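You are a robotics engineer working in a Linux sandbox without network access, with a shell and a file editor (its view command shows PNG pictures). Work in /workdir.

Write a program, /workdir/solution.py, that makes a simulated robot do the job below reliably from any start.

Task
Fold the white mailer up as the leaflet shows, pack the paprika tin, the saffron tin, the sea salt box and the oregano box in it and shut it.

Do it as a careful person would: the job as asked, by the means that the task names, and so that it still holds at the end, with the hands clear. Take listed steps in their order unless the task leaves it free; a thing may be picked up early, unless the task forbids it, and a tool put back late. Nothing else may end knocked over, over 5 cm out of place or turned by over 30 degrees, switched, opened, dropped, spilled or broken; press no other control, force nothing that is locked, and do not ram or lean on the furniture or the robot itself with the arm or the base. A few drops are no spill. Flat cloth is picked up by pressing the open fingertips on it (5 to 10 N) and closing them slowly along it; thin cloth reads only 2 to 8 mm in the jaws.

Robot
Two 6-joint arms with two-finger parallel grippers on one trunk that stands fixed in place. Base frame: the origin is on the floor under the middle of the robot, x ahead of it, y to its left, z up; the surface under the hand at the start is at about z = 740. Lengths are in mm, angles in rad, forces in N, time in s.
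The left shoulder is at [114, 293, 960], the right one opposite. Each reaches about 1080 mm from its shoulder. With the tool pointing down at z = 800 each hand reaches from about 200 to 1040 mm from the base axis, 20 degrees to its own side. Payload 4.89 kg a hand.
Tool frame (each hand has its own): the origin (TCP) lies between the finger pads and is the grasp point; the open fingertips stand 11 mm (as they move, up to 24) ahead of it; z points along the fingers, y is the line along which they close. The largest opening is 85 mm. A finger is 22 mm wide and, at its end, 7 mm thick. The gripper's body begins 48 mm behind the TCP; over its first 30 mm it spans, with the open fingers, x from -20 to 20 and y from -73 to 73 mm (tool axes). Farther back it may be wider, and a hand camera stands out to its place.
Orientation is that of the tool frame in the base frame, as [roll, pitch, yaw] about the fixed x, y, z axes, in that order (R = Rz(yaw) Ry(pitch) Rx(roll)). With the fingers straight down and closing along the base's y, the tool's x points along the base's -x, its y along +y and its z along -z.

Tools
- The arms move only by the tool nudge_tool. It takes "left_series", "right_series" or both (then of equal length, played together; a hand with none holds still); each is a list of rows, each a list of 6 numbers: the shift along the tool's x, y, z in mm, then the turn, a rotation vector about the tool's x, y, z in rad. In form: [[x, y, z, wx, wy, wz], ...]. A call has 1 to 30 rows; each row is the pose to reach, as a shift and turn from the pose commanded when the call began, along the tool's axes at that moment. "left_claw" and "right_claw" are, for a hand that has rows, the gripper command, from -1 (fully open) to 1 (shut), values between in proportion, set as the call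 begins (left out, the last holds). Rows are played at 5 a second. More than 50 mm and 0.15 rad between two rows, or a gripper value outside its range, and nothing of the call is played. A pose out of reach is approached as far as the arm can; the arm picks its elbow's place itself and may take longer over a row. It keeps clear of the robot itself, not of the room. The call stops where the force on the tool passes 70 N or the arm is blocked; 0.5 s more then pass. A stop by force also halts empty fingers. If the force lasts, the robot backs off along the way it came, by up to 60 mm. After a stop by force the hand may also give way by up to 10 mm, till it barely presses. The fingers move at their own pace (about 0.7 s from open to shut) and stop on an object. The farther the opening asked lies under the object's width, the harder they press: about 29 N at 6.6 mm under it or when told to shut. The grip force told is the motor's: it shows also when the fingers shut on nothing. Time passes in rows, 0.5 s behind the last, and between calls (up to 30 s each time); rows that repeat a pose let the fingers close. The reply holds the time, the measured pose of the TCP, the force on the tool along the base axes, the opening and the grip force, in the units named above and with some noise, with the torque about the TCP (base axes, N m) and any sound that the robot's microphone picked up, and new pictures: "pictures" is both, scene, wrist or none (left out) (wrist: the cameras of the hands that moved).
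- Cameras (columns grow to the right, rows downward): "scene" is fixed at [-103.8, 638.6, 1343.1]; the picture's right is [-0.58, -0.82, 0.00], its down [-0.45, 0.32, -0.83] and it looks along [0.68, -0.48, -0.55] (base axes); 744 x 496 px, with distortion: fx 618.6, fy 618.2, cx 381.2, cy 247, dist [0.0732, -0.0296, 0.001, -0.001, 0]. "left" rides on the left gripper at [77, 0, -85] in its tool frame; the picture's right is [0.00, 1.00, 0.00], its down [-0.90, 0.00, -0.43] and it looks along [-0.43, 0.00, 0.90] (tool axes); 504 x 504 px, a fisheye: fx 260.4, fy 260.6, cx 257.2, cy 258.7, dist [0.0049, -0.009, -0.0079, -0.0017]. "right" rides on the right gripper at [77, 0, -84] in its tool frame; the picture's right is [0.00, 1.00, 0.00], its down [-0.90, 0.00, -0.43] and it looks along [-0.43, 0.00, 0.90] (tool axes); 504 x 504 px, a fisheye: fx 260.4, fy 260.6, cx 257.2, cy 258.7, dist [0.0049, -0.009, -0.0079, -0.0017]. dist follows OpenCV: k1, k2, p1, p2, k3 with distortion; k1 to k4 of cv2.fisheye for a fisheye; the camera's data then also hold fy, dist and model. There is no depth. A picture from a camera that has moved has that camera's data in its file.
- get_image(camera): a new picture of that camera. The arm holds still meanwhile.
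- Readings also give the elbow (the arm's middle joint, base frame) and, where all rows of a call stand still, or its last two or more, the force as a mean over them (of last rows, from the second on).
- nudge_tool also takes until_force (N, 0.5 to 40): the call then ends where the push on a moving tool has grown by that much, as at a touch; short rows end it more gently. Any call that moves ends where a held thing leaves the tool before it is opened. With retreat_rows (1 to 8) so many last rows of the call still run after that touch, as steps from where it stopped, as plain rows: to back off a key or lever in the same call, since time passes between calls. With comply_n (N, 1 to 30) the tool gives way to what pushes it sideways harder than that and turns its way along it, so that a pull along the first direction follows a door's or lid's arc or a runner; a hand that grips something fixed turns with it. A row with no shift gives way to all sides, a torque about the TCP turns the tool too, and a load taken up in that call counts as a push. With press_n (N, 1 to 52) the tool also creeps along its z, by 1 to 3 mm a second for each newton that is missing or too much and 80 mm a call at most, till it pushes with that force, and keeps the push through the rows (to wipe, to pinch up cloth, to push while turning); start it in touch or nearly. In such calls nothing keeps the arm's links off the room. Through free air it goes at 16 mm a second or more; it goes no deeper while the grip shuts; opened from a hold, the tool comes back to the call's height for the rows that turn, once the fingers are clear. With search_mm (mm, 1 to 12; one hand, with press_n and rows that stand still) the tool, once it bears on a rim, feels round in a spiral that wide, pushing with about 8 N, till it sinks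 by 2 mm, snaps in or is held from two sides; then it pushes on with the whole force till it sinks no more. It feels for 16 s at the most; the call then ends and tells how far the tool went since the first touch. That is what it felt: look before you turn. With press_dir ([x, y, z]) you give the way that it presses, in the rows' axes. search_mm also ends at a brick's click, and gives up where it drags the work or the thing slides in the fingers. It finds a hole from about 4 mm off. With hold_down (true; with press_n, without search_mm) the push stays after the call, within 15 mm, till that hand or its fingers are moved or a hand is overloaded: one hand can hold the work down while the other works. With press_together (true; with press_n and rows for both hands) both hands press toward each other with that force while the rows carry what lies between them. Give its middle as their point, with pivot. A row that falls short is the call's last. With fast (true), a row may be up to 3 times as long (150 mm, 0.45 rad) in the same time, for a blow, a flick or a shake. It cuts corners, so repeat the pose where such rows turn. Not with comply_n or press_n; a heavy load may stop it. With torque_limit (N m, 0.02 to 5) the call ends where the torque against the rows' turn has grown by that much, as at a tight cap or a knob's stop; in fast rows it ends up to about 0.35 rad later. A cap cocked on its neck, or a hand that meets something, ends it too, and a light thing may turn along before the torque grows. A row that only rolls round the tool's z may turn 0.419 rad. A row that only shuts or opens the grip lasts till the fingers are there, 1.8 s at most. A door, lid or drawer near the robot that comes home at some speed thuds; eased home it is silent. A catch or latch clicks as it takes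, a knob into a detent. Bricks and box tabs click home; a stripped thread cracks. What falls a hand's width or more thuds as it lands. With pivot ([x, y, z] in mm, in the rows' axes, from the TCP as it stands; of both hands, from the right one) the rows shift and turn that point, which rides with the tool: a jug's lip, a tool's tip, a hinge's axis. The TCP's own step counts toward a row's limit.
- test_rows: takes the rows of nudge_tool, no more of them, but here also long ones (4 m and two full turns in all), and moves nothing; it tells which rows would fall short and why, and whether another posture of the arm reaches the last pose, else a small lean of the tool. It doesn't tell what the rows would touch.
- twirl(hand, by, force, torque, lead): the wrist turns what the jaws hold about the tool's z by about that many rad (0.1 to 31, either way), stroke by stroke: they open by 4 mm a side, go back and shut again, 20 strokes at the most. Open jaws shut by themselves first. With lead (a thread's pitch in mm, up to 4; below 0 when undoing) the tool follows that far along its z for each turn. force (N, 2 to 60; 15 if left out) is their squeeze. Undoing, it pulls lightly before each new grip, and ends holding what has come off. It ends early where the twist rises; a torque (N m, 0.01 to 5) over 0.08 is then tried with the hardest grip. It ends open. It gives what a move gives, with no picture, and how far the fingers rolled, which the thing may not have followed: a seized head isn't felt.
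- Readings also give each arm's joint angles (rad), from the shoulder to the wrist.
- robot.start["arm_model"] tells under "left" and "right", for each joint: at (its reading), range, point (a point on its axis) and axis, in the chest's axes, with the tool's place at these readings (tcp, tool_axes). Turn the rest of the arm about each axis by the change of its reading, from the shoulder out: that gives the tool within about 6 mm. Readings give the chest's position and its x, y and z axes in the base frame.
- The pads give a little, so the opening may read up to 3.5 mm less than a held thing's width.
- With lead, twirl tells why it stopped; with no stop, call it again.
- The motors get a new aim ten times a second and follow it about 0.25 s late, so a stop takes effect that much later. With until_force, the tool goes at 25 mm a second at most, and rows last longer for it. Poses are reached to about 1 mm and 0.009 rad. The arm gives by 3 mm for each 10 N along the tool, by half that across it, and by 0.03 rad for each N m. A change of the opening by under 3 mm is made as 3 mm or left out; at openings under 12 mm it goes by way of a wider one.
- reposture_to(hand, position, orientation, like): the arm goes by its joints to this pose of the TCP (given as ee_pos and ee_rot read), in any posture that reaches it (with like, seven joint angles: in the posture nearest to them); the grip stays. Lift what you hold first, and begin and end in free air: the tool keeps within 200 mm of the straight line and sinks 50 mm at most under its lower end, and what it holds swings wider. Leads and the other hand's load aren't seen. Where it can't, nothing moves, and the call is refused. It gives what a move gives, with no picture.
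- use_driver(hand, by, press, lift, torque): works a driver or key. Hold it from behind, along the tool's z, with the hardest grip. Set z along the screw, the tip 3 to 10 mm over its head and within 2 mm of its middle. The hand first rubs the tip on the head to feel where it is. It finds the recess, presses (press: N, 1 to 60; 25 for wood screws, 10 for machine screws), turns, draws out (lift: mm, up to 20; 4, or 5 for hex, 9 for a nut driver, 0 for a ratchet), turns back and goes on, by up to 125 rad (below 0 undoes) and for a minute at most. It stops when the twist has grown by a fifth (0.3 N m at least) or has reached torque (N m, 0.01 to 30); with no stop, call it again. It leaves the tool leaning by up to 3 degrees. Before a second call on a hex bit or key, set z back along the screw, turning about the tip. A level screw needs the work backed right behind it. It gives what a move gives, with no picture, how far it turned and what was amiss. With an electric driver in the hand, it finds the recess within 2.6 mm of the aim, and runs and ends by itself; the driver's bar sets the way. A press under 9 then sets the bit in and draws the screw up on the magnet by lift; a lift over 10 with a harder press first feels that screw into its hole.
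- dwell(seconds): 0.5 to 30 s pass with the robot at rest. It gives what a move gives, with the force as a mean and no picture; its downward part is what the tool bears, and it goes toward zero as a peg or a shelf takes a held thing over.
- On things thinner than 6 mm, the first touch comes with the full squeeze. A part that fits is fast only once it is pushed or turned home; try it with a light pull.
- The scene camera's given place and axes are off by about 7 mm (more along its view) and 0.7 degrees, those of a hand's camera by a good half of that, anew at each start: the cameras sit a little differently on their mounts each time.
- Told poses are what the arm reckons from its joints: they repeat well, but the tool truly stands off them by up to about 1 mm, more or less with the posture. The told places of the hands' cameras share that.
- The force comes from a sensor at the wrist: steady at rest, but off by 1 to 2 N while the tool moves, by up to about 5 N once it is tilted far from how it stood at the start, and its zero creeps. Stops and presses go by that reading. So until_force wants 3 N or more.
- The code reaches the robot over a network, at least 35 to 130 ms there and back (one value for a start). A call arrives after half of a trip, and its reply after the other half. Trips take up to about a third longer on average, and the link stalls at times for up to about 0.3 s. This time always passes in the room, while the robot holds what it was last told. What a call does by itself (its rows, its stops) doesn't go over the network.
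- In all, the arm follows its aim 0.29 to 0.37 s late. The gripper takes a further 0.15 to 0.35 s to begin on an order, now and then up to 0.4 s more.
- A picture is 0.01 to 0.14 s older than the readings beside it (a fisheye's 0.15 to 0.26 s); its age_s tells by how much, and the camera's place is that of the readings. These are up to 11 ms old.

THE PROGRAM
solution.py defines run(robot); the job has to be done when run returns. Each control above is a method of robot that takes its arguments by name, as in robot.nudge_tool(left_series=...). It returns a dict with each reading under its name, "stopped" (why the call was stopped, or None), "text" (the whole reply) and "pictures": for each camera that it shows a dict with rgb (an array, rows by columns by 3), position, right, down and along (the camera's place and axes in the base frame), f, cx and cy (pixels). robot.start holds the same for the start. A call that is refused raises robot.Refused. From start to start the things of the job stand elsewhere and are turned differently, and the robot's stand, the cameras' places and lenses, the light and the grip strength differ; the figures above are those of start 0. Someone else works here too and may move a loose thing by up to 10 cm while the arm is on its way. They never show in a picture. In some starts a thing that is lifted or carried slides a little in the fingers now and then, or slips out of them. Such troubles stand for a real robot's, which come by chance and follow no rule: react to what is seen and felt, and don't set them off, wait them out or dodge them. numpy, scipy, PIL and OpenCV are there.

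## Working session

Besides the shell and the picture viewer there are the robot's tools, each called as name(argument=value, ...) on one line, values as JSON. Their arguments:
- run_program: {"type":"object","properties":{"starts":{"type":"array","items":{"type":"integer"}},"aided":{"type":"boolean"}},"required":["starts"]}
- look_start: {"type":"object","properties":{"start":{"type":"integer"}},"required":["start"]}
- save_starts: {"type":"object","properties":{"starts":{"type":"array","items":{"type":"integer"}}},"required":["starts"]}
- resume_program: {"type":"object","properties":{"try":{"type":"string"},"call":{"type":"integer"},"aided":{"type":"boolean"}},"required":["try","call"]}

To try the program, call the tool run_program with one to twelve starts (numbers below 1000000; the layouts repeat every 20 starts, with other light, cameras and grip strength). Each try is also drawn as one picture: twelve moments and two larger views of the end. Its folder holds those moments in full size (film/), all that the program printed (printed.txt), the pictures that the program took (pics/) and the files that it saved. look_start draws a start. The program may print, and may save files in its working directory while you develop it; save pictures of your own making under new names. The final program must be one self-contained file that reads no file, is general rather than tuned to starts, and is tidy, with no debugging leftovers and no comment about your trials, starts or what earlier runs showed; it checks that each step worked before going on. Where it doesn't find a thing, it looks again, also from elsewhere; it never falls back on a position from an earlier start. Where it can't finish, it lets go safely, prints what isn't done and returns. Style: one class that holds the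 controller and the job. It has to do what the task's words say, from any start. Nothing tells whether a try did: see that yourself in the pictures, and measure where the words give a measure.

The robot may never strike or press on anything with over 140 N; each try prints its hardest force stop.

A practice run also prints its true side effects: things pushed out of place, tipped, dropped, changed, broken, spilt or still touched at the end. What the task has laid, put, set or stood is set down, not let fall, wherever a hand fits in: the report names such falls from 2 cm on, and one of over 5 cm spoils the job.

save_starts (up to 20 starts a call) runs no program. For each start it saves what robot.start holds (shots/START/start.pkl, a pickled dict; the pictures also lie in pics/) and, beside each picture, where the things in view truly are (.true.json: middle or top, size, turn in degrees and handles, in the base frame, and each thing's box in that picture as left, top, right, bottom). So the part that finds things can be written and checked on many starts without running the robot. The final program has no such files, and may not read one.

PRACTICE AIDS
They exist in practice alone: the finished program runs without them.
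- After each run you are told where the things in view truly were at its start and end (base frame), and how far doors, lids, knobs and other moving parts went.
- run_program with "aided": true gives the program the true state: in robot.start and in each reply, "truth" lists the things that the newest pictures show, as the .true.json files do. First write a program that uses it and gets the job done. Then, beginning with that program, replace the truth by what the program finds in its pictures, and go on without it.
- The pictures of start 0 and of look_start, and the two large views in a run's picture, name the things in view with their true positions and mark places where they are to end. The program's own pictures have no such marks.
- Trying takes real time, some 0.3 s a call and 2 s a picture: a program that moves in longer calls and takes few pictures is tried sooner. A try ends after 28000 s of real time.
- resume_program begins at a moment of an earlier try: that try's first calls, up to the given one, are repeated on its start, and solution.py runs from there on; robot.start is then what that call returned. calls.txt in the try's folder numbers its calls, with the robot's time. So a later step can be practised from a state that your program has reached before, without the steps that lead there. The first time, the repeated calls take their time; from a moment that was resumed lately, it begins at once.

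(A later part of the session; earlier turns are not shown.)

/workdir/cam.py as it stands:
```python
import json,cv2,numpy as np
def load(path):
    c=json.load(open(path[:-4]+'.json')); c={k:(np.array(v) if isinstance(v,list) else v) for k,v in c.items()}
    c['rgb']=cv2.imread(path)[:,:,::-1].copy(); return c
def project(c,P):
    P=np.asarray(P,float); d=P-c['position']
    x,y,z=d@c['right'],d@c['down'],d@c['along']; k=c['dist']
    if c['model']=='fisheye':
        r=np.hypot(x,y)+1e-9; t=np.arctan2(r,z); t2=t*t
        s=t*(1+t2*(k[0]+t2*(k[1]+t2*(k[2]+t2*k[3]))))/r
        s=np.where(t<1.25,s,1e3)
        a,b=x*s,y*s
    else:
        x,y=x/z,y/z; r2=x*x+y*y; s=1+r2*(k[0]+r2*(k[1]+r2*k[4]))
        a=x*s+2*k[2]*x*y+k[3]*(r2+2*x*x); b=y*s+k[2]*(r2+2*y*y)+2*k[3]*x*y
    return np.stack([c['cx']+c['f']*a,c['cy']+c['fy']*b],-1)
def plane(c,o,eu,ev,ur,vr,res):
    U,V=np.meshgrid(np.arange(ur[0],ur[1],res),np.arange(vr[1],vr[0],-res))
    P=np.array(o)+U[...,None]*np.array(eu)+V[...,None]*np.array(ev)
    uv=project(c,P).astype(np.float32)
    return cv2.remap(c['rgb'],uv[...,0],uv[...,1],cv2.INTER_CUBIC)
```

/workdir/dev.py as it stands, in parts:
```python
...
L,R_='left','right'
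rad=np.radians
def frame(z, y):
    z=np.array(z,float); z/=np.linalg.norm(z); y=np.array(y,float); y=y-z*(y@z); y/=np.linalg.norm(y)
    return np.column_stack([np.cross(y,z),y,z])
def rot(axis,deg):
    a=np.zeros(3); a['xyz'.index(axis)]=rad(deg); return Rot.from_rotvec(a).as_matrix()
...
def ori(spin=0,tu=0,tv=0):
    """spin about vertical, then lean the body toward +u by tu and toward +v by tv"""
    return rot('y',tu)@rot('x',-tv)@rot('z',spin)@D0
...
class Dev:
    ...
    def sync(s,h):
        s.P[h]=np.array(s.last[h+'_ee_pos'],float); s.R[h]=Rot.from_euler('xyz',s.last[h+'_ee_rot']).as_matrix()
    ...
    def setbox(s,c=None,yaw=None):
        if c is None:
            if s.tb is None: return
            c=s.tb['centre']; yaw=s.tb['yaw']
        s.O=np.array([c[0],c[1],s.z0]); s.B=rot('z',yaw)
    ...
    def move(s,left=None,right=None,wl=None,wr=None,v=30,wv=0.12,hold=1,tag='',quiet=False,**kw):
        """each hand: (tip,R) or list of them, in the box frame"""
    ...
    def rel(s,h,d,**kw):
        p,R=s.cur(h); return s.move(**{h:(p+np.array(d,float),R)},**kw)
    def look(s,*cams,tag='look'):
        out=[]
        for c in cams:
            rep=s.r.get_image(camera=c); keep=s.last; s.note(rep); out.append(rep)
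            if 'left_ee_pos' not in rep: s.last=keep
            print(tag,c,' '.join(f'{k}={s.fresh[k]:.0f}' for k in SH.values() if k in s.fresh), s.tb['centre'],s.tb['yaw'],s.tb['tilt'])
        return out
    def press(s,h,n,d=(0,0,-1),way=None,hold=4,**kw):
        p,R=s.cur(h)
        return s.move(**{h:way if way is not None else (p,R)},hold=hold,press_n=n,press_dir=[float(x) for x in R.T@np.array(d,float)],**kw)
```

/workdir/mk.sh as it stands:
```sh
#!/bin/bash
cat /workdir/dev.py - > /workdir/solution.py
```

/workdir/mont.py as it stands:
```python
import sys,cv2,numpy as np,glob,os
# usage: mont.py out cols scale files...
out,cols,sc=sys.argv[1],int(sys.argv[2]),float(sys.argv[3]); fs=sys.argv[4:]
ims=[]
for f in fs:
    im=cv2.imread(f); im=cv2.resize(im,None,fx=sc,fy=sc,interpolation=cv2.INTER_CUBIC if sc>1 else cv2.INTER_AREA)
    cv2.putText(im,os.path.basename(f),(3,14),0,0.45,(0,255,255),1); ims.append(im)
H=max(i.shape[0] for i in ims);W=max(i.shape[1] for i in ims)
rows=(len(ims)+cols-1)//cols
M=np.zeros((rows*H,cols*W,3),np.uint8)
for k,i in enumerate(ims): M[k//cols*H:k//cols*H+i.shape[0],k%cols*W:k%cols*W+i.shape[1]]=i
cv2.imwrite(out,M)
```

resume_program(try="010_start5", call=36, aided=true)

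```text
start 5: the program ran to its end; ended at 176 s after 20 calls; force stops 0; side effects: kit box is still touched; picture: runs/011_start5/film.png
truly, at the start (base frame, mm): white mailer middle [484.0, -52.0, 741.0], turned -105.0 degrees; paprika tin middle [471.0, 355.0, 749.0], turned -150.0 degrees; white mailer inside top [488.0, -53.0, 743.0], turned -105.0 degrees; saffron tin middle [396.0, -334.0, 748.0], turned -162.0 degrees; sea salt box middle [498.0, -296.0, 749.0], turned -43.0 degrees; oregano box middle [620.0, 182.0, 749.0], turned -131.0 degrees; white mailer left inner wall middle [529.0, 115.0, 741.0], turned to -0.0 degrees (shut 90.0, open 0.0); white mailer left wall top middle [522.0, 87.0, 741.0], turned to -0.0 degrees (shut 90.0, open 0.0); white mailer left outer wall middle [514.0, 59.0, 741.0], turned to -0.0 degrees (shut 90.0, open 0.0); white mailer left front ear middle [438.0, 71.0, 741.0], turned to -0.0 degrees (shut 90.0, open 0.0); white mailer left back ear middle [586.0, 31.0, 741.0], turned to 0.0 degrees (shut 90.0, open 0.0); white mailer left lid wing middle [659.0, 0.0, 741.0], turned to 0.0 degrees (shut 90.0, open 0.0); white mailer front wall middle [409.0, -32.0, 741.0], turned to 0.0 degrees (shut 90.0, open 0.0); white mailer back wall middle [560.0, -73.0, 741.0], turned to -0.0 degrees (shut 90.0, open 0.0); white mailer lid middle [633.0, -93.0, 741.0], turned to -0.0 degrees (shut 90.0, open 0.0); white mailer right lid wing middle [609.0, -186.0, 741.0], turned to 0.0 degrees (shut 90.0, open 0.0)
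truly, at the end (base frame, mm): white mailer middle [504.0, -40.0, 741.0], turned -105.0 degrees; white mailer inside top [508.0, -41.0, 743.0], turned -105.0 degrees; saffron tin middle [396.0, -334.0, 748.0], turned -162.0 degrees; sea salt box middle [498.0, -296.0, 749.0], turned -43.0 degrees; oregano box middle [620.0, 182.0, 749.0], turned -131.0 degrees; white mailer back wall middle [580.0, -61.0, 741.0], turned to 0.0 degrees (shut 90.0, open 0.0); white mailer front wall middle [437.0, -22.0, 760.0], turned to 46.1 degrees (shut 90.0, open 0.0); white mailer left outer wall middle [535.0, 71.0, 742.0], turned to 0.2 degrees (shut 90.0, open 0.0); white mailer right front ear middle [410.0, -126.0, 760.0], turned to 0.0 degrees (shut 90.0, open 0.0); white mailer left back ear middle [606.0, 43.0, 742.0], turned to 0.0 degrees (shut 90.0, open 0.0); white mailer lid middle [653.0, -81.0, 742.0], turned to -0.0 degrees (shut 90.0, open 0.0); white mailer right outer wall middle [474.0, -151.0, 742.0], turned to 0.0 degrees (shut 90.0, open 0.0); white mailer right back ear middle [550.0, -164.0, 742.0], turned to 0.1 degrees (shut 90.0, open 0.0); white mailer left front ear middle [466.0, 81.0, 760.0], turned to 0.0 degrees (shut 90.0, open 0.0); white mailer left wall top middle [542.0, 99.0, 742.0], turned to -0.0 degrees (shut 90.0, open 0.0); white mailer left lid wing middle [679.0, 12.0, 742.0], turned to 0.1 degrees (shut 90.0, open 0.0)
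truly, parts that move: white mailer left inner wall turns from 90 (shut) to 0 (open) degrees: -0 at the start, -0 to -0 on the way, -0 at the end; white mailer left wall top turns from 90 (shut) to 0 (open) degrees: -0 at the start, -0 to -0 on the way, -0 at the end; white mailer left outer wall turns from 90 (shut) to 0 (open) degrees: -0 at the start, -0 to 0.3 on the way, 0.2 at the end; white mailer left front ear turns from 90 (shut) to 0 (open) degrees: -0 at the start, -0 to -0 on the way, 0 at the end; white mailer left back ear turns from 90 (shut) to 0 (open) degrees: 0 at the start, 0 to 0 on the way, 0 at the end; white mailer left lid wing turns from 90 (shut) to 0 (open) degrees: 0 at the start, 0 to 0.1 on the way, 0.1 at the end; white mailer front wall turns from 90 (shut) to 0 (open) degrees: 0 at the start, 0 to 92.8 on the way, 46.1 at the end; white mailer back wall turns from 90 (shut) to 0 (open) degrees: -0 at the start, -0 to 0.1 on the way, 0 at the end
          t=70 L [20.8, 3.2, 7.1] F[-1.8, 1.3, 2.7] w0 R [23.8, -117.5, 11.7] F[-0.5, 0.4, 0.1] w0
      F=46 box=[486.0, -55.0, 741.0],-105.0,0
          t=72 L [-17.3, 28.2, 5.7] F[5.1, -8.9, 24.1] w0 R [23.9, -118.0, 11.9] F[-0.5, 0.3, 0.2] w0
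      F=46 box=[503.0, -42.0, 741.0],-105.0,0
touchL    t=73 L [-18.5, 28.8, 6.8] F[0.4, -1.0, 3.5] w0 R [23.8, -117.6, 11.7] F[-0.1, 0.5, 0.0] w0 STOP:stopped in row 3 (left hand): the force on the tool changed by as much as was asked; the c
      F=46 box=[504.0, -41.0, 741.0],-105.0,0
          t=76 L [-19.2, 28.7, 5.9] F[1.7, -2.0, 13.6] w0 R [23.9, -117.8, 11.8] F[-0.2, 0.6, 0.1] w0
      F=46 box=[504.0, -41.0, 741.0],-105.0,0
a120      t=81 L [-19.1, 28.7, 5.9] F[1.5, -2.3, 15.3] w0 R [24.1, -40.5, 42.2] F[-0.6, -0.1, -0.2] w0
      F=46 box=[504.0, -41.0, 741.0],-105.0,0
back      t=85 L [-19.2, 28.8, 5.9] F[1.4, -2.2, 15.2] w0 R [24.2, -114.0, 62.5] F[-0.9, 0.2, -0.3] w0
      F=46 box=[504.0, -41.0, 741.0],-105.0,0
a150      t=89 L [-19.3, 28.7, 5.9] F[1.4, -2.1, 15.3] w0 R [24.3, -23.7, 25.7] F[-1.0, 0.1, -0.4] w0
      F=46 box=[504.0, -41.0, 741.0],-105.0,0
back      t=94 L [-19.3, 28.7, 5.9] F[1.2, -2.0, 15.2] w0 R [24.4, -113.8, 62.4] F[-0.4, 0.3, 0.0] w0
      F=46 box=[504.0, -41.0, 741.0],-105.0,0
a170      t=99 L [-19.3, 28.8, 5.9] F[1.2, -2.0, 15.2] w0 R [24.1, -17.5, 11.0] F[-0.7, 0.0, 0.1] w0
      F=46 box=[504.0, -40.0, 741.0],-105.0,0
back      t=104 L [-19.3, 28.9, 5.9] F[1.1, -1.9, 15.1] w0 R [24.0, -114.0, 62.4] F[-0.8, 0.5, -0.0] w0
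      F=46 box=[504.0, -40.0, 741.0],-105.0,0
a180      t=110 L [-19.4, 29.0, 5.8] F[1.1, -1.9, 15.2] w0 R [24.2, -16.5, 3.0] F[-0.9, 0.3, 0.3] w0
      F=46 box=[504.0, -40.0, 741.0],-105.0,0
back      t=114 L [-19.4, 29.0, 5.9] F[1.0, -1.7, 15.1] w0 R [24.1, -113.8, 62.6] F[-0.6, 0.3, 0.1] w0
      F=46 box=[504.0, -40.0, 741.0],-105.0,0
look right Lt=0 Lo=0 Ro=0 F=46 B=0 lid=-0 LFe=0 RFe=0 LBe=0 RBe=0 Lw=0 [504.0, -40.0, 741.0] -105.0 0
look right Lt=-0 Lo=0 Ro=0 F=46 B=0 lid=-0 LFe=0 RFe=0 LBe=0 RBe=0 Lw=0 [504.0, -40.0, 741.0] -105.0 0
```

```bash
cd /workdir; python3 - <<'EOF'
t=open('dev.py').read()
t+='''    def release(s,h,up=25,d=None,**kw):
        s.rel(h,[0,0,up] if d is None else d,v=10,hold=2,quiet=True,**kw); s.sync(h)
    def hold(s,h,p,R,n,z=14):
        s.move(**{h:[(np.r_[p[:2],z+10],R),(np.r_[p[:2],z],R)]},hold=1,quiet=True)
        s.rel(h,[0,0,-z-4],v=1.5,until_force=4,quiet=True)
        s.press(h,n,hold_down=True,hold=8,tag='hold')
'''
open('dev.py','w').write(t)
EOF
./mk.sh <<'EOF'
def run(robot):
    s=Dev(robot); s.setbox([489.4,-55],-105)
    Bq=ori(0,0,0)
    def at(a,r=46):
        if a<90: return np.array([24,-51.5-11-52*np.cos(rad(a))-1.5*np.sin(rad(a)),52*np.sin(rad(a))+1.5-1.5*np.cos(rad(a))-6])
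        return np.array([24,-51.5-11-r*np.cos(rad(a))-1.5*np.sin(rad(a)),r*np.sin(rad(a))+1.5-1.5*np.cos(rad(a))])
    s.release(L,30)
    s.hold(L,[-20,35],ori(0,-30,15),15)
    s.look('right'); s.setbox()
    a0=47
    for top in (120,150,170,180):
        way=[(at(a),Bq) for a in np.linspace(a0,top,12)]
        if a0<90: s.move(right=[(at(a0)+[0,-10,15],Bq),(at(a0)+[0,-10,0],Bq)],v=20,quiet=True)
        else: s.move(right=[(at(90)+[0,-10,15],Bq),(at(90)+[0,-10,0],Bq)],v=20,quiet=True)
        s.move(right=way,v=10,hold=2,pictures='wrist',tag=f'a{top}')
        s.move(right=[(at(a),Bq) for a in np.arange(top,89,-10)]+[(at(90)+[0,-15,15],Bq),(at(90)+[0,-50,15],Bq)],v=10,hold=4,pictures='wrist',tag='back')
        a0=s.ang['F']
    robot.dwell(seconds=30); s.look('right')
EOF
```

```text
(no output)
```

resume_program(try="010_start5", call=36, aided=true)

```text
start 5: the program ran to its end; ended at 145 s after 19 calls; force stops 0; side effects: kit box is still touched; picture: runs/012_start5/film.png
truly, at the start (base frame, mm): white mailer middle [484.0, -52.0, 741.0], turned -105.0 degrees; paprika tin middle [471.0, 355.0, 749.0], turned -150.0 degrees; white mailer inside top [488.0, -53.0, 743.0], turned -105.0 degrees; saffron tin middle [396.0, -334.0, 748.0], turned -162.0 degrees; sea salt box middle [498.0, -296.0, 749.0], turned -43.0 degrees; oregano box middle [620.0, 182.0, 749.0], turned -131.0 degrees; white mailer left inner wall middle [529.0, 115.0, 741.0], turned to -0.0 degrees (shut 90.0, open 0.0); white mailer left wall top middle [522.0, 87.0, 741.0], turned to -0.0 degrees (shut 90.0, open 0.0); white mailer left outer wall middle [514.0, 59.0, 741.0], turned to -0.0 degrees (shut 90.0, open 0.0); white mailer left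 front ear middle [438.0, 71.0, 741.0], turned to -0.0 degrees (shut 90.0, open 0.0); white mailer left back ear middle [586.0, 31.0, 741.0], turned to 0.0 degrees (shut 90.0, open 0.0); white mailer left lid wing middle [659.0, 0.0, 741.0], turned to 0.0 degrees (shut 90.0, open 0.0); white mailer front wall middle [409.0, -32.0, 741.0], turned to 0.0 degrees (shut 90.0, open 0.0); white mailer back wall middle [560.0, -73.0, 741.0], turned to -0.0 degrees (shut 90.0, open 0.0); white mailer lid middle [633.0, -93.0, 741.0], turned to -0.0 degrees (shut 90.0, open 0.0); white mailer right lid wing middle [609.0, -186.0, 741.0], turned to 0.0 degrees (shut 90.0, open 0.0)
truly, at the end (base frame, mm): white mailer middle [487.0, -55.0, 742.0], turned -104.0 degrees; paprika tin middle [471.0, 355.0, 749.0], turned -150.0 degrees; white mailer inside top [491.0, -56.0, 743.0], turned -104.0 degrees; saffron tin middle [396.0, -334.0, 748.0], turned -162.0 degrees; sea salt box middle [498.0, -296.0, 749.0], turned -43.0 degrees; oregano box middle [620.0, 182.0, 749.0], turned -131.0 degrees; white mailer back wall middle [563.0, -74.0, 742.0], turned to 0.2 degrees (shut 90.0, open 0.0); white mailer left back ear middle [588.0, 30.0, 742.0], turned to 0.1 degrees (shut 90.0, open 0.0); white mailer front wall middle [438.0, -42.0, 768.0], turned to 90.7 degrees (shut 90.0, open 0.0); white mailer left outer wall middle [516.0, 56.0, 742.0], turned to 0.1 degrees (shut 90.0, open 0.0); white mailer right front ear middle [399.0, -138.0, 767.0], turned to -40.5 degrees (shut 90.0, open 0.0); white mailer lid middle [637.0, -93.0, 742.0], turned to -0.1 degrees (shut 90.0, open 0.0); white mailer left wall top middle [523.0, 85.0, 742.0], turned to -0.0 degrees (shut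 90.0, open 0.0); white mailer left lid wing middle [661.0, 0.0, 742.0], turned to 0.0 degrees (shut 90.0, open 0.0); white mailer left front ear middle [449.0, 60.0, 767.0], turned to -40.5 degrees (shut 90.0, open 0.0); white mailer right back ear middle [535.0, -178.0, 742.0], turned to 0.0 degrees (shut 90.0, open 0.0)
truly, parts that move: white mailer left inner wall turns from 90 (shut) to 0 (open) degrees: -0 at the start, -0 to -0 on the way, -0 at the end; white mailer left wall top turns from 90 (shut) to 0 (open) degrees: -0 at the start, -0 to -0 on the way, -0 at the end; white mailer left outer wall turns from 90 (shut) to 0 (open) degrees: -0 at the start, -0 to 0.2 on the way, 0.1 at the end; white mailer left front ear turns from 90 (shut) to 0 (open) degrees: -0 at the start, -78.9 to -0 on the way, -40.5 at the end; white mailer left back ear turns from 90 (shut) to 0 (open) degrees: 0 at the start, 0 to 0.1 on the way, 0.1 at the end; white mailer left lid wing turns from 90 (shut) to 0 (open) degrees: 0 at the start, 0 to 0 on the way, 0 at the end; white mailer front wall turns from 90 (shut) to 0 (open) degrees: 0 at the start, 0 to 162.1 on the way, 90.7 at the end; white mailer back wall turns from 90 (shut) to 0 (open) degrees: -0 at the start, -0 to 0.5 on the way, 0.2 at the end
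hold      t=77 L [-20.1, 35.1, 5.5] F[-1.8, -3.8, 13.5] w0 R [23.8, -117.9, 11.8] F[-0.5, 0.4, 0.2] w0
      F=46 box=[486.0, -54.0, 741.0],-105.0,0
look right Li=-0 Lt=-0 Lo=0 F=46 B=0 lid=-0 LFe=0 RFe=0 LBe=0 RBe=0 Lw=0 [486.0, -54.0, 741.0] -105.0 0
a120      t=82 L [-20.2, 40.0, 5.4] F[-1.3, -2.0, 15.0] w0 R [24.3, -41.3, 42.9] F[-1.2, -3.2, 1.3] w0
      F=117 B=0 box=[487.0, -55.0, 742.0],-104.0,0
back      t=86 L [-20.2, 40.1, 5.3] F[-1.3, -1.7, 15.0] w0 R [23.8, -113.7, 62.5] F[-0.7, 0.0, -0.7] w0
      F=60 box=[487.0, -55.0, 742.0],-104.0,0
a150      t=91 L [-20.2, 40.3, 5.4] F[-1.2, -0.5, 14.4] w0 R [24.0, -24.7, 29.0] F[-0.5, -7.6, 10.6] w0
      F=144 LFe=-18 RFe=-18 box=[487.0, -55.0, 741.0],-104.0,0
back      t=95 L [-20.2, 40.4, 5.3] F[-1.2, -1.0, 14.8] w0 R [24.1, -113.7, 62.6] F[-0.5, 0.3, -0.1] w0
      F=74 LFe=-6 RFe=-6 box=[487.0, -55.0, 742.0],-104.0,0
a170      t=100 L [-20.2, 40.5, 5.3] F[-2.2, 0.1, 15.5] w0 R [23.8, -18.2, 16.9] F[2.8, -11.5, 23.0] w0
      F=161 LFe=-76 RFe=-76 box=[487.0, -55.0, 741.0],-104.0,0
back      t=105 L [-20.3, 40.6, 5.4] F[-2.4, -0.6, 14.9] w0 R [24.0, -113.8, 62.5] F[-0.6, 0.2, -0.1] w0
      F=85 LFe=-36 RFe=-36 box=[487.0, -55.0, 742.0],-104.0,0
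a180      t=110 L [-20.2, 40.7, 5.3] F[-2.6, 0.8, 14.9] w0 R [24.1, -17.9, 15.7] F[5.3, -12.5, 33.6] w0
      F=162 LFe=-79 RFe=-79 box=[487.0, -55.0, 741.0],-104.0,0
back      t=115 L [-20.2, 40.6, 5.3] F[-0.9, 2.1, 14.1] w0 R [24.1, -114.0, 62.5] F[-0.6, 0.0, -0.2] w0
      F=91 LFe=-41 RFe=-41 box=[488.0, -55.0, 742.0],-104.0,0
look right Lt=-0 Lo=0 F=91 B=0 lid=-0 LFe=-40 RFe=-40 LBe=0 RBe=0 Lw=0 [487.0, -55.0, 742.0] -104.0 0
```

```bash
cd /workdir; cat runs/012_start5/calls.txt | sed -n 37,46p; ./mk.sh <<'EOF'
def run(robot):
    s=Dev(robot); s.setbox([487,-55],-104.3)
    Bq=ori(0,0,0)
    def at(a,r=46):
        if a<90: return np.array([24,-51.5-11-52*np.cos(rad(a))-1.5*np.sin(rad(a)),52*np.sin(rad(a))+1.5-1.5*np.cos(rad(a))-6])
        return np.array([24,-51.5-11-r*np.cos(rad(a))-1.5*np.sin(rad(a)),r*np.sin(rad(a))+1.5-1.5*np.cos(rad(a))])
    a0=60
    for top,T in ((135,0),(135,0),(135,0),(135,30),(135,90),(140,0),(143,0)):
        way=[(at(a),Bq) for a in np.linspace(a0,top,12)]
        s.move(right=[(at(a0)+[0,-10,15],Bq),(at(a0)+[0,-10,0],Bq)],v=20,quiet=True)
        s.move(right=way,v=10,hold=2,pictures='wrist',tag=f'a{top} {T}')
        for i in range(T//30): robot.dwell(seconds=30)
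        if T: s.rel(R_,[0,0,0],hold=2)
        s.move(right=[(at(a),Bq) for a in np.arange(top,89,-10)]+[(at(90)+[0,-15,15],Bq),(at(90)+[0,-50,15],Bq)],v=10,hold=4,pictures='wrist',quiet=True)
        a0=s.ang['F']; print('   rest',a0,s.ang['RFe'])
EOF
```

```text
37 70.7 s nudge_tool
38 72.1 s nudge_tool
39 74.3 s nudge_tool
40 76.8 s nudge_tool
41 76.8 s get_image
42 78.3 s nudge_tool
43 82.0 s nudge_tool
44 85.7 s nudge_tool
45 87.0 s nudge_tool
46 90.6 s nudge_tool
```

resume_program(try="012_start5", call=44, aided=true)

```text
start 5: the program ran to its end; ended at 274 s after 27 calls; force stops 0; side effects: kit box is still touched; picture: runs/013_start5/film.png
truly, at the start (base frame, mm): white mailer middle [484.0, -52.0, 741.0], turned -105.0 degrees; paprika tin middle [471.0, 355.0, 749.0], turned -150.0 degrees; white mailer inside top [488.0, -53.0, 743.0], turned -105.0 degrees; saffron tin middle [396.0, -334.0, 748.0], turned -162.0 degrees; sea salt box middle [498.0, -296.0, 749.0], turned -43.0 degrees; oregano box middle [620.0, 182.0, 749.0], turned -131.0 degrees; white mailer left inner wall middle [529.0, 115.0, 741.0], turned to -0.0 degrees (shut 90.0, open 0.0); white mailer left wall top middle [522.0, 87.0, 741.0], turned to -0.0 degrees (shut 90.0, open 0.0); white mailer left outer wall middle [514.0, 59.0, 741.0], turned to -0.0 degrees (shut 90.0, open 0.0); white mailer left front ear middle [438.0, 71.0, 741.0], turned to -0.0 degrees (shut 90.0, open 0.0); white mailer left back ear middle [586.0, 31.0, 741.0], turned to 0.0 degrees (shut 90.0, open 0.0); white mailer left lid wing middle [659.0, 0.0, 741.0], turned to 0.0 degrees (shut 90.0, open 0.0); white mailer front wall middle [409.0, -32.0, 741.0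], turned to 0.0 degrees (shut 90.0, open 0.0); white mailer back wall middle [560.0, -73.0, 741.0], turned to -0.0 degrees (shut 90.0, open 0.0); white mailer lid middle [633.0, -93.0, 741.0], turned to -0.0 degrees (shut 90.0, open 0.0); white mailer right lid wing middle [609.0, -186.0, 741.0], turned to 0.0 degrees (shut 90.0, open 0.0)
truly, at the end (base frame, mm): white mailer middle [488.0, -55.0, 742.0], turned -104.0 degrees; paprika tin middle [471.0, 355.0, 749.0], turned -150.0 degrees; white mailer inside top [491.0, -56.0, 743.0], turned -104.0 degrees; saffron tin middle [396.0, -334.0, 748.0], turned -162.0 degrees; sea salt box middle [498.0, -296.0, 749.0], turned -43.0 degrees; oregano box middle [620.0, 182.0, 749.0], turned -131.0 degrees; white mailer back wall middle [563.0, -74.0, 742.0], turned to 0.2 degrees (shut 90.0, open 0.0); white mailer left back ear middle [588.0, 30.0, 742.0], turned to 0.0 degrees (shut 90.0, open 0.0); white mailer front wall middle [434.0, -42.0, 767.0], turned to 81.0 degrees (shut 90.0, open 0.0); white mailer left outer wall middle [515.0, 56.0, 742.0], turned to 0.1 degrees (shut 90.0, open 0.0); white mailer lid middle [637.0, -92.0, 742.0], turned to -0.0 degrees (shut 90.0, open 0.0); white mailer right front ear middle [408.0, -146.0, 766.0], turned to -0.8 degrees (shut 90.0, open 0.0); white mailer left wall top middle [523.0, 85.0, 742.0], turned to -0.0 degrees (shut 90.0, open 0.0); white mailer left front ear middle [459.0, 62.0, 766.0], turned to -0.8 degrees (shut 90.0, open 0.0); white mailer left lid wing middle [661.0, 1.0, 742.0], turned to 0.0 degrees (shut 90.0, open 0.0); white mailer right back ear middle [536.0, -178.0, 742.0], turned to 0.0 degrees (shut 90.0, open 0.0)
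truly, parts that move: white mailer left inner wall turns from 90 (shut) to 0 (open) degrees: -0 at the start, -0 to -0 on the way, -0 at the end; white mailer left wall top turns from 90 (shut) to 0 (open) degrees: -0 at the start, -0 to -0 on the way, -0 at the end; white mailer left outer wall turns from 90 (shut) to 0 (open) degrees: -0 at the start, -0 to 0.2 on the way, 0.1 at the end; white mailer left front ear turns from 90 (shut) to 0 (open) degrees: -0 at the start, -8.7 to -0 on the way, -0.8 at the end; white mailer left back ear turns from 90 (shut) to 0 (open) degrees: 0 at the start, 0 to 0.1 on the way, 0 at the end; white mailer left lid wing turns from 90 (shut) to 0 (open) degrees: 0 at the start, 0 to 0 on the way, 0 at the end; white mailer front wall turns from 90 (shut) to 0 (open) degrees: 0 at the start, 0 to 139.1 on the way, 81 at the end; white mailer back wall turns from 90 (shut) to 0 (open) degrees: -0 at the start, -0 to 0.5 on the way, 0.2 at the end
a135 0    t=91 L [-20.4, 39.1, 5.6] F[-1.2, -1.1, 14.8] w0 R [24.0, -31.9, 35.2] F[-0.2, -2.8, 1.2] w0
      F=133 box=[487.0, -55.0, 742.0],-104.0,0
   rest 69.1 -0.1
a135 0    t=100 L [-20.4, 39.3, 5.6] F[-1.1, -0.6, 14.6] w0 R [23.9, -31.8, 35.1] F[-0.9, -2.5, 1.4] w0
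      F=134 box=[487.0, -55.0, 742.0],-104.0,0
   rest 73.1 -0.1
a135 0    t=109 L [-20.4, 39.4, 5.6] F[-1.1, -0.2, 14.5] w0 R [23.9, -32.0, 35.2] F[-0.6, -2.5, 1.7] w0
      F=133 box=[487.0, -55.0, 742.0],-104.0,0
   rest 75.2 -0.1
a135 30   t=118 L [-20.4, 39.5, 5.6] F[-1.0, -0.1, 14.5] w0 R [24.0, -31.9, 35.7] F[-0.4, -2.1, 1.7] w0
      F=133 box=[487.0, -55.0, 741.0],-104.0,0
          t=149 L [-20.5, 39.7, 5.5] F[-1.0, 0.6, 14.3] w0 R [24.0, -31.9, 35.7] F[-0.5, -1.4, 1.8] w0
      F=133 box=[488.0, -55.0, 741.0],-104.0,0
   rest 78.6 -0.1
a135 90   t=158 L [-20.5, 39.7, 5.5] F[-1.0, 0.8, 14.2] w0 R [23.9, -31.8, 35.7] F[-1.7, -2.0, 2.3] w0
      F=133 box=[488.0, -55.0, 741.0],-104.0,0
          t=251 L [-20.4, 40.1, 5.5] F[-1.0, 1.6, 13.9] w0 R [24.3, -31.8, 35.6] F[-0.7, -1.6, 2.4] w0
      F=133 box=[488.0, -55.0, 741.0],-104.0,0
   rest 78.6 -0.1
a140 0    t=260 L [-20.5, 40.0, 5.4] F[-1.0, 2.2, 15.0] w0 R [23.9, -29.1, 33.3] F[-0.6, -3.8, 5.1] w0
      F=137 LFe=-4 RFe=-4 box=[488.0, -55.0, 741.0],-104.0,0
   rest 79.8 -1.0
a143 0    t=270 L [-20.5, 40.0, 5.4] F[-0.9, 2.2, 15.1] w0 R [24.2, -28.0, 31.9] F[-0.1, -4.8, 5.8] w0
      F=139 LFe=-9 RFe=-9 box=[488.0, -55.0, 741.0],-104.0,0
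   rest 81.0 -0.8
```

```bash
cd /workdir; ./mk.sh <<'EOF'
def run(robot):
    s=Dev(robot)
    s.move(left=([-330,-20,260],ori()),quiet=True)
    for spin,u,v,z,tv in ((0,0,60,170,0),(90,-10,40,170,0),(-90,10,40,170,0),(0,0,0,100,20),(0,110,0,50,20),(0,-110,0,50,20),(0,90,130,50,20),(0,-90,130,50,20),(0,100,-50,20,20),(0,100,80,20,20)):
        s.move(right=([u,v,z],ori(spin,0,tv)),hold=4,pictures='wrist',quiet=True)
    s.move(right=([100,-20,200],ori(0)),quiet=True)
    # left camera looks at the right hand
    Rl=frame([0.9,0,-0.43],[0,1,0])
    Rl=rot('y',-64.5)@ori(-90)
    s.move(left=([-90,-20,170],Rl),hold=4,pictures='wrist')
    for sp,w in ((0,85),(0,0),(90,0),(90,40),(90,85)):
        s.move(right=([100,-20,200],ori(sp)),wr=w,hold=8,quiet=True); robot.get_image(camera='left'); print(s.last['right_ee_pos'],s.last['right_ee_rot'],s.last['right_width'])
EOF
```

```text
(no output)
```

run_program(starts=[15], aided=true)

```text
start 15: the program ran to its end; ended at 62 s after 24 calls; force stops 0; side effects: none; picture: runs/014_start15/film.png
truly, at the start (base frame, mm): white mailer middle [459.0, -85.0, 741.0], turned -86.0 degrees; paprika tin middle [491.0, 190.0, 749.0], turned 59.0 degrees; white mailer inside top [463.0, -85.0, 743.0], turned -86.0 degrees; saffron tin middle [552.0, -343.0, 748.0], turned 71.0 degrees; sea salt box middle [590.0, -267.0, 749.0], turned 177.0 degrees; oregano box middle [670.0, 147.0, 749.0], turned -2.0 degrees; white mailer left back ear middle [528.0, 27.0, 741.0], turned to 0.0 degrees (shut 90.0, open 0.0); white mailer left inner wall middle [447.0, 89.0, 741.0], turned to -0.0 degrees (shut 90.0, open 0.0); white mailer left wall top middle [449.0, 60.0, 741.0], turned to -0.0 degrees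 (shut 90.0, open 0.0); white mailer left lid wing middle [607.0, 22.0, 741.0], turned to 0.0 degrees (shut 90.0, open 0.0); white mailer left outer wall middle [451.0, 30.0, 741.0], turned to -0.0 degrees (shut 90.0, open 0.0); white mailer left front ear middle [375.0, 17.0, 741.0], turned to -0.0 degrees (shut 90.0, open 0.0); white mailer back wall middle [537.0, -79.0, 741.0], turned to -0.0 degrees (shut 90.0, open 0.0); white mailer lid middle [613.0, -74.0, 741.0], turned to -0.0 degrees (shut 90.0, open 0.0); white mailer tuck flap middle [686.0, -69.0, 741.0], turned to -0.0 degrees (shut 90.0, open 0.0); white mailer right inner wall middle [471.0, -258.0, 741.0], turned to -0.0 degrees (shut 90.0, open 0.0)
truly, at the end (base frame, mm): white mailer middle [459.0, -85.0, 741.0], turned -86.0 degrees; paprika tin middle [491.0, 190.0, 749.0], turned 59.0 degrees; white mailer inside top [463.0, -85.0, 743.0], turned -86.0 degrees; saffron tin middle [552.0, -343.0, 748.0], turned 71.0 degrees; sea salt box middle [590.0, -267.0, 749.0], turned 177.0 degrees; oregano box middle [670.0, 147.0, 749.0], turned -2.0 degrees; white mailer left outer wall middle [451.0, 30.0, 741.0], turned to -0.0 degrees (shut 90.0, open 0.0); white mailer left wall top middle [449.0, 60.0, 741.0], turned to -0.0 degrees (shut 90.0, open 0.0); white mailer left front ear middle [375.0, 17.0, 741.0], turned to -0.0 degrees (shut 90.0, open 0.0); white mailer left inner wall middle [447.0, 89.0, 741.0], turned to -0.0 degrees (shut 90.0, open 0.0); white mailer left back ear middle [528.0, 27.0, 741.0], turned to 0.0 degrees (shut 90.0, open 0.0); white mailer front wall middle [382.0, -90.0, 741.0], turned to 0.0 degrees (shut 90.0, open 0.0); white mailer right outer wall middle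 [467.0, -200.0, 741.0], turned to -0.0 degrees (shut 90.0, open 0.0); white mailer right wall top middle [469.0, -229.0, 741.0], turned to -0.0 degrees (shut 90.0, open 0.0); white mailer right front ear middle [390.0, -197.0, 741.0], turned to -0.0 degrees (shut 90.0, open 0.0); white mailer right inner wall middle [471.0, -258.0, 741.0], turned to -0.0 degrees (shut 90.0, open 0.0)
truly, parts that move: white mailer left back ear turns from 90 (shut) to 0 (open) degrees: 0 at the start, 0 to 0 on the way, 0 at the end; white mailer left inner wall turns from 90 (shut) to 0 (open) degrees: -0 at the start, -0 to -0 on the way, -0 at the end; white mailer left wall top turns from 90 (shut) to 0 (open) degrees: -0 at the start, -0 to -0 on the way, -0 at the end; white mailer left lid wing turns from 90 (shut) to 0 (open) degrees: 0 at the start, 0 to 0 on the way, 0 at the end; white mailer left outer wall turns from 90 (shut) to 0 (open) degrees: -0 at the start, -0 to -0 on the way, -0 at the end; white mailer left front ear turns from 90 (shut) to 0 (open) degrees: -0 at the start, -0 to -0 on the way, -0 at the end; white mailer back wall turns from 90 (shut) to 0 (open) degrees: -0 at the start, -0 to -0 on the way, -0 at the end; white mailer lid turns from 90 (shut) to 0 (open) degrees: -0 at the start, -0 to -0 on the way, -0 at the end
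          t=47 L [-89.9, -20.3, 170.3] F[-0.3, -1.6, 2.5] w85 R [101.0, -20.7, 200.1] F[-0.1, -0.0, 0.3] w85
       box=[459.0, -85.0, 741.0],-86.0,0
[445.4, -187.1, 951.1] [-3.136, -0.002, -3.073] 85.1
[445.5, -186.6, 964.2] [-3.138, -0.002, -3.073] 0.0
[445.3, -186.7, 964.2] [3.14, 0.0, -1.503] 0.0
[445.2, -186.7, 962.4] [3.14, 0.0, -1.503] 40.0
[445.6, -186.7, 951.0] [3.138, 0.0, -1.503] 85.1
```

```bash
cd /workdir; ls runs/014_start15/pics/*.png | xargs -n1 basename | tr '\n' ' '; python3 -c "
from cam import *
import glob
from scipy.spatial.transform import Rotation as Rot
fs=sorted(glob.glob('runs/014_start15/pics/*_left.png'))[-5:]
poses=[([445.4, -187.1, 951.1],[-3.136, -0.002, -3.073]),([445.5, -186.6, 964.2],[-3.138, -0.002, -3.073]),([445.3, -186.7, 964.2],[3.14, 0.0, -1.503]),([445.2, -186.7, 962.4],[3.14, 0.0, -1.503]),([445.6, -186.7, 951.0],[3.138, 0.0, -1.503])]
ims=[]
for k,(f,(p,r)) in enumerate(zip(fs,poses)):
    if k==0: continue
    R=Rot.from_euler('xyz',r).as_matrix(); c=load(f)
    im=plane(c,p,R[:,0] if k<2 else R[:,1],-R[:,2],(-110,110),(-40,180),0.33)
    im=(255*(im/255.)**0.5).astype(np.uint8)
    for u in range(-100,101,20): cv2.line(im,(int((u+110)/.33),0),(int((u+110)/.33),700),(0,160,160),1); cv2.putText(im,str(u),(int((u+110)/.33),12),0,0.4,(0,255,255))
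    for v in range(-40,180,20): cv2.line(im,(0,int((180-v)/.33)),(700,int((180-v)/.33)),(0,160,160),1); cv2.putText(im,str(-v),(2,int((180-v)/.33)),0,0.4,(0,255,255))
    ims.append(im)
cv2.imwrite('v/a.png',np.vstack([np.hstack(ims[:2]),np.hstack(ims[2:])])[:,:,::-1])
"
```

```text
000_left.png 000_right.png 000_scene.png 002_right.png 004_right.png 007_right.png 008_right.png 010_right.png 011_right.png 013_right.png 014_right.png 016_right.png 017_right.png 020_left.png 023_left.png 025_left.png 029_left.png 031_left.png 034_left.png 
```

View /workdir/v/a.png

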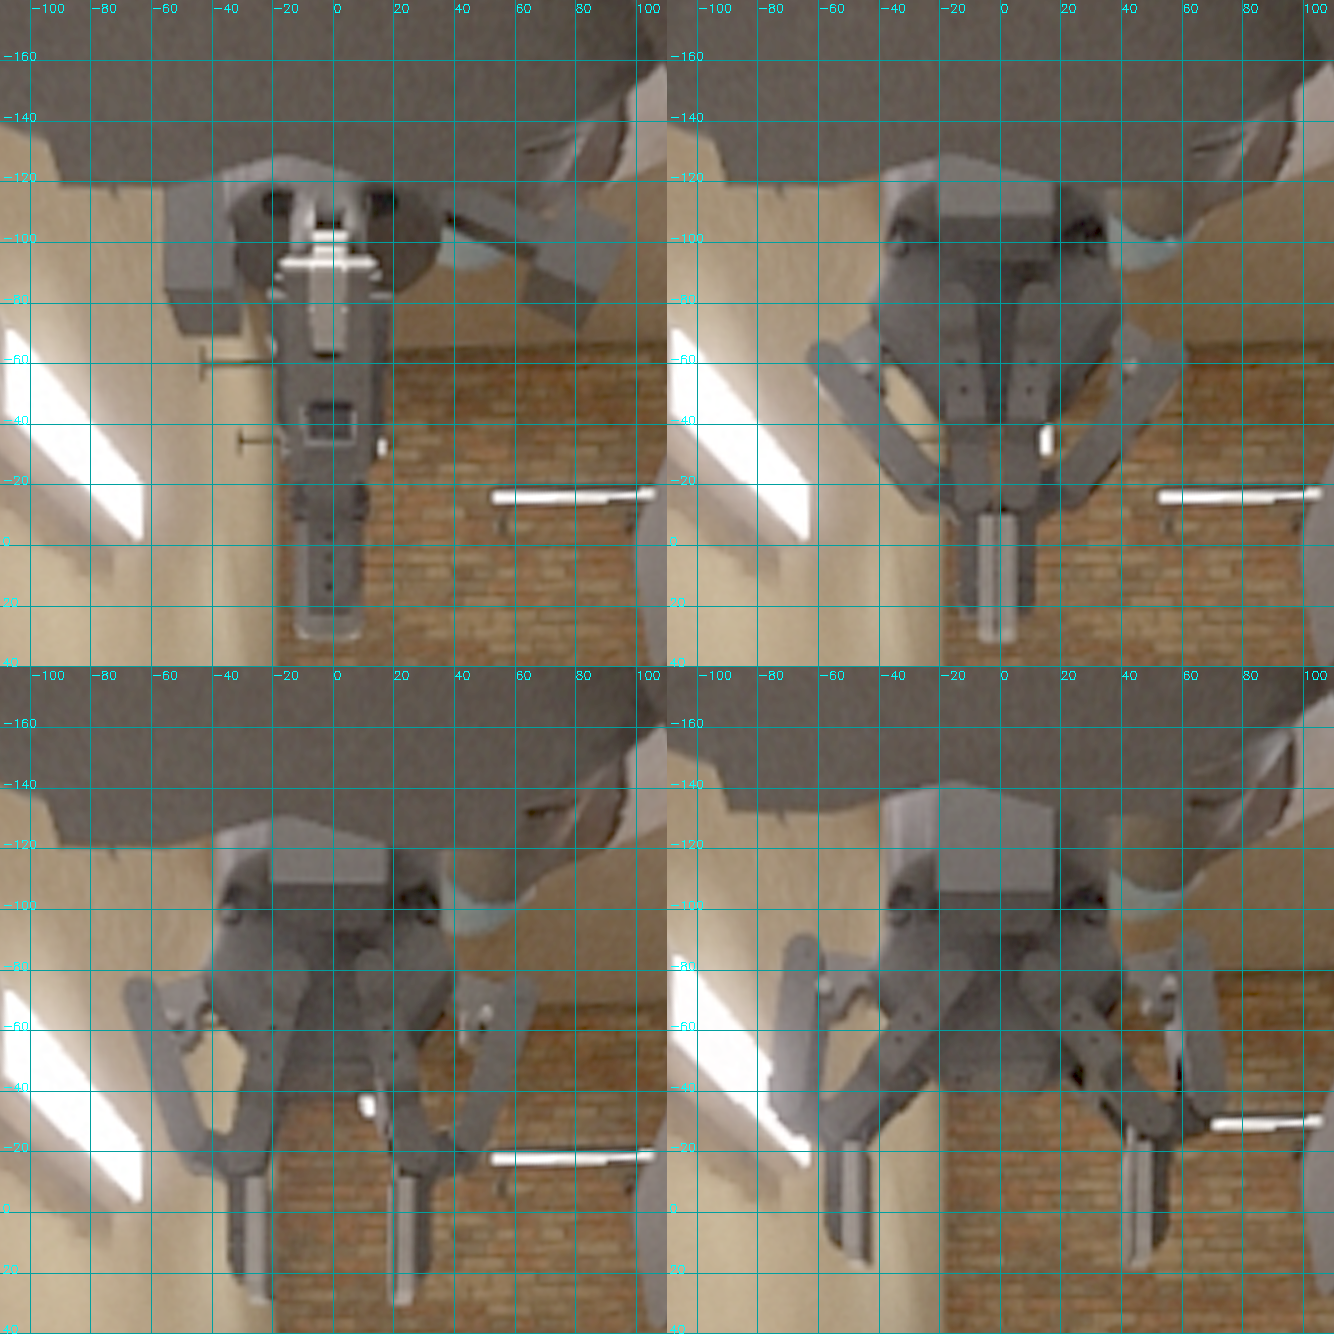

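```bash
cd /workdir; cd runs/014_start15/pics; python3 ../../../mont.py ../../../v/a.png 2 1.5 010_right.png 013_right.png 016_right.png 017_right.png
```

```text
(no output)
```

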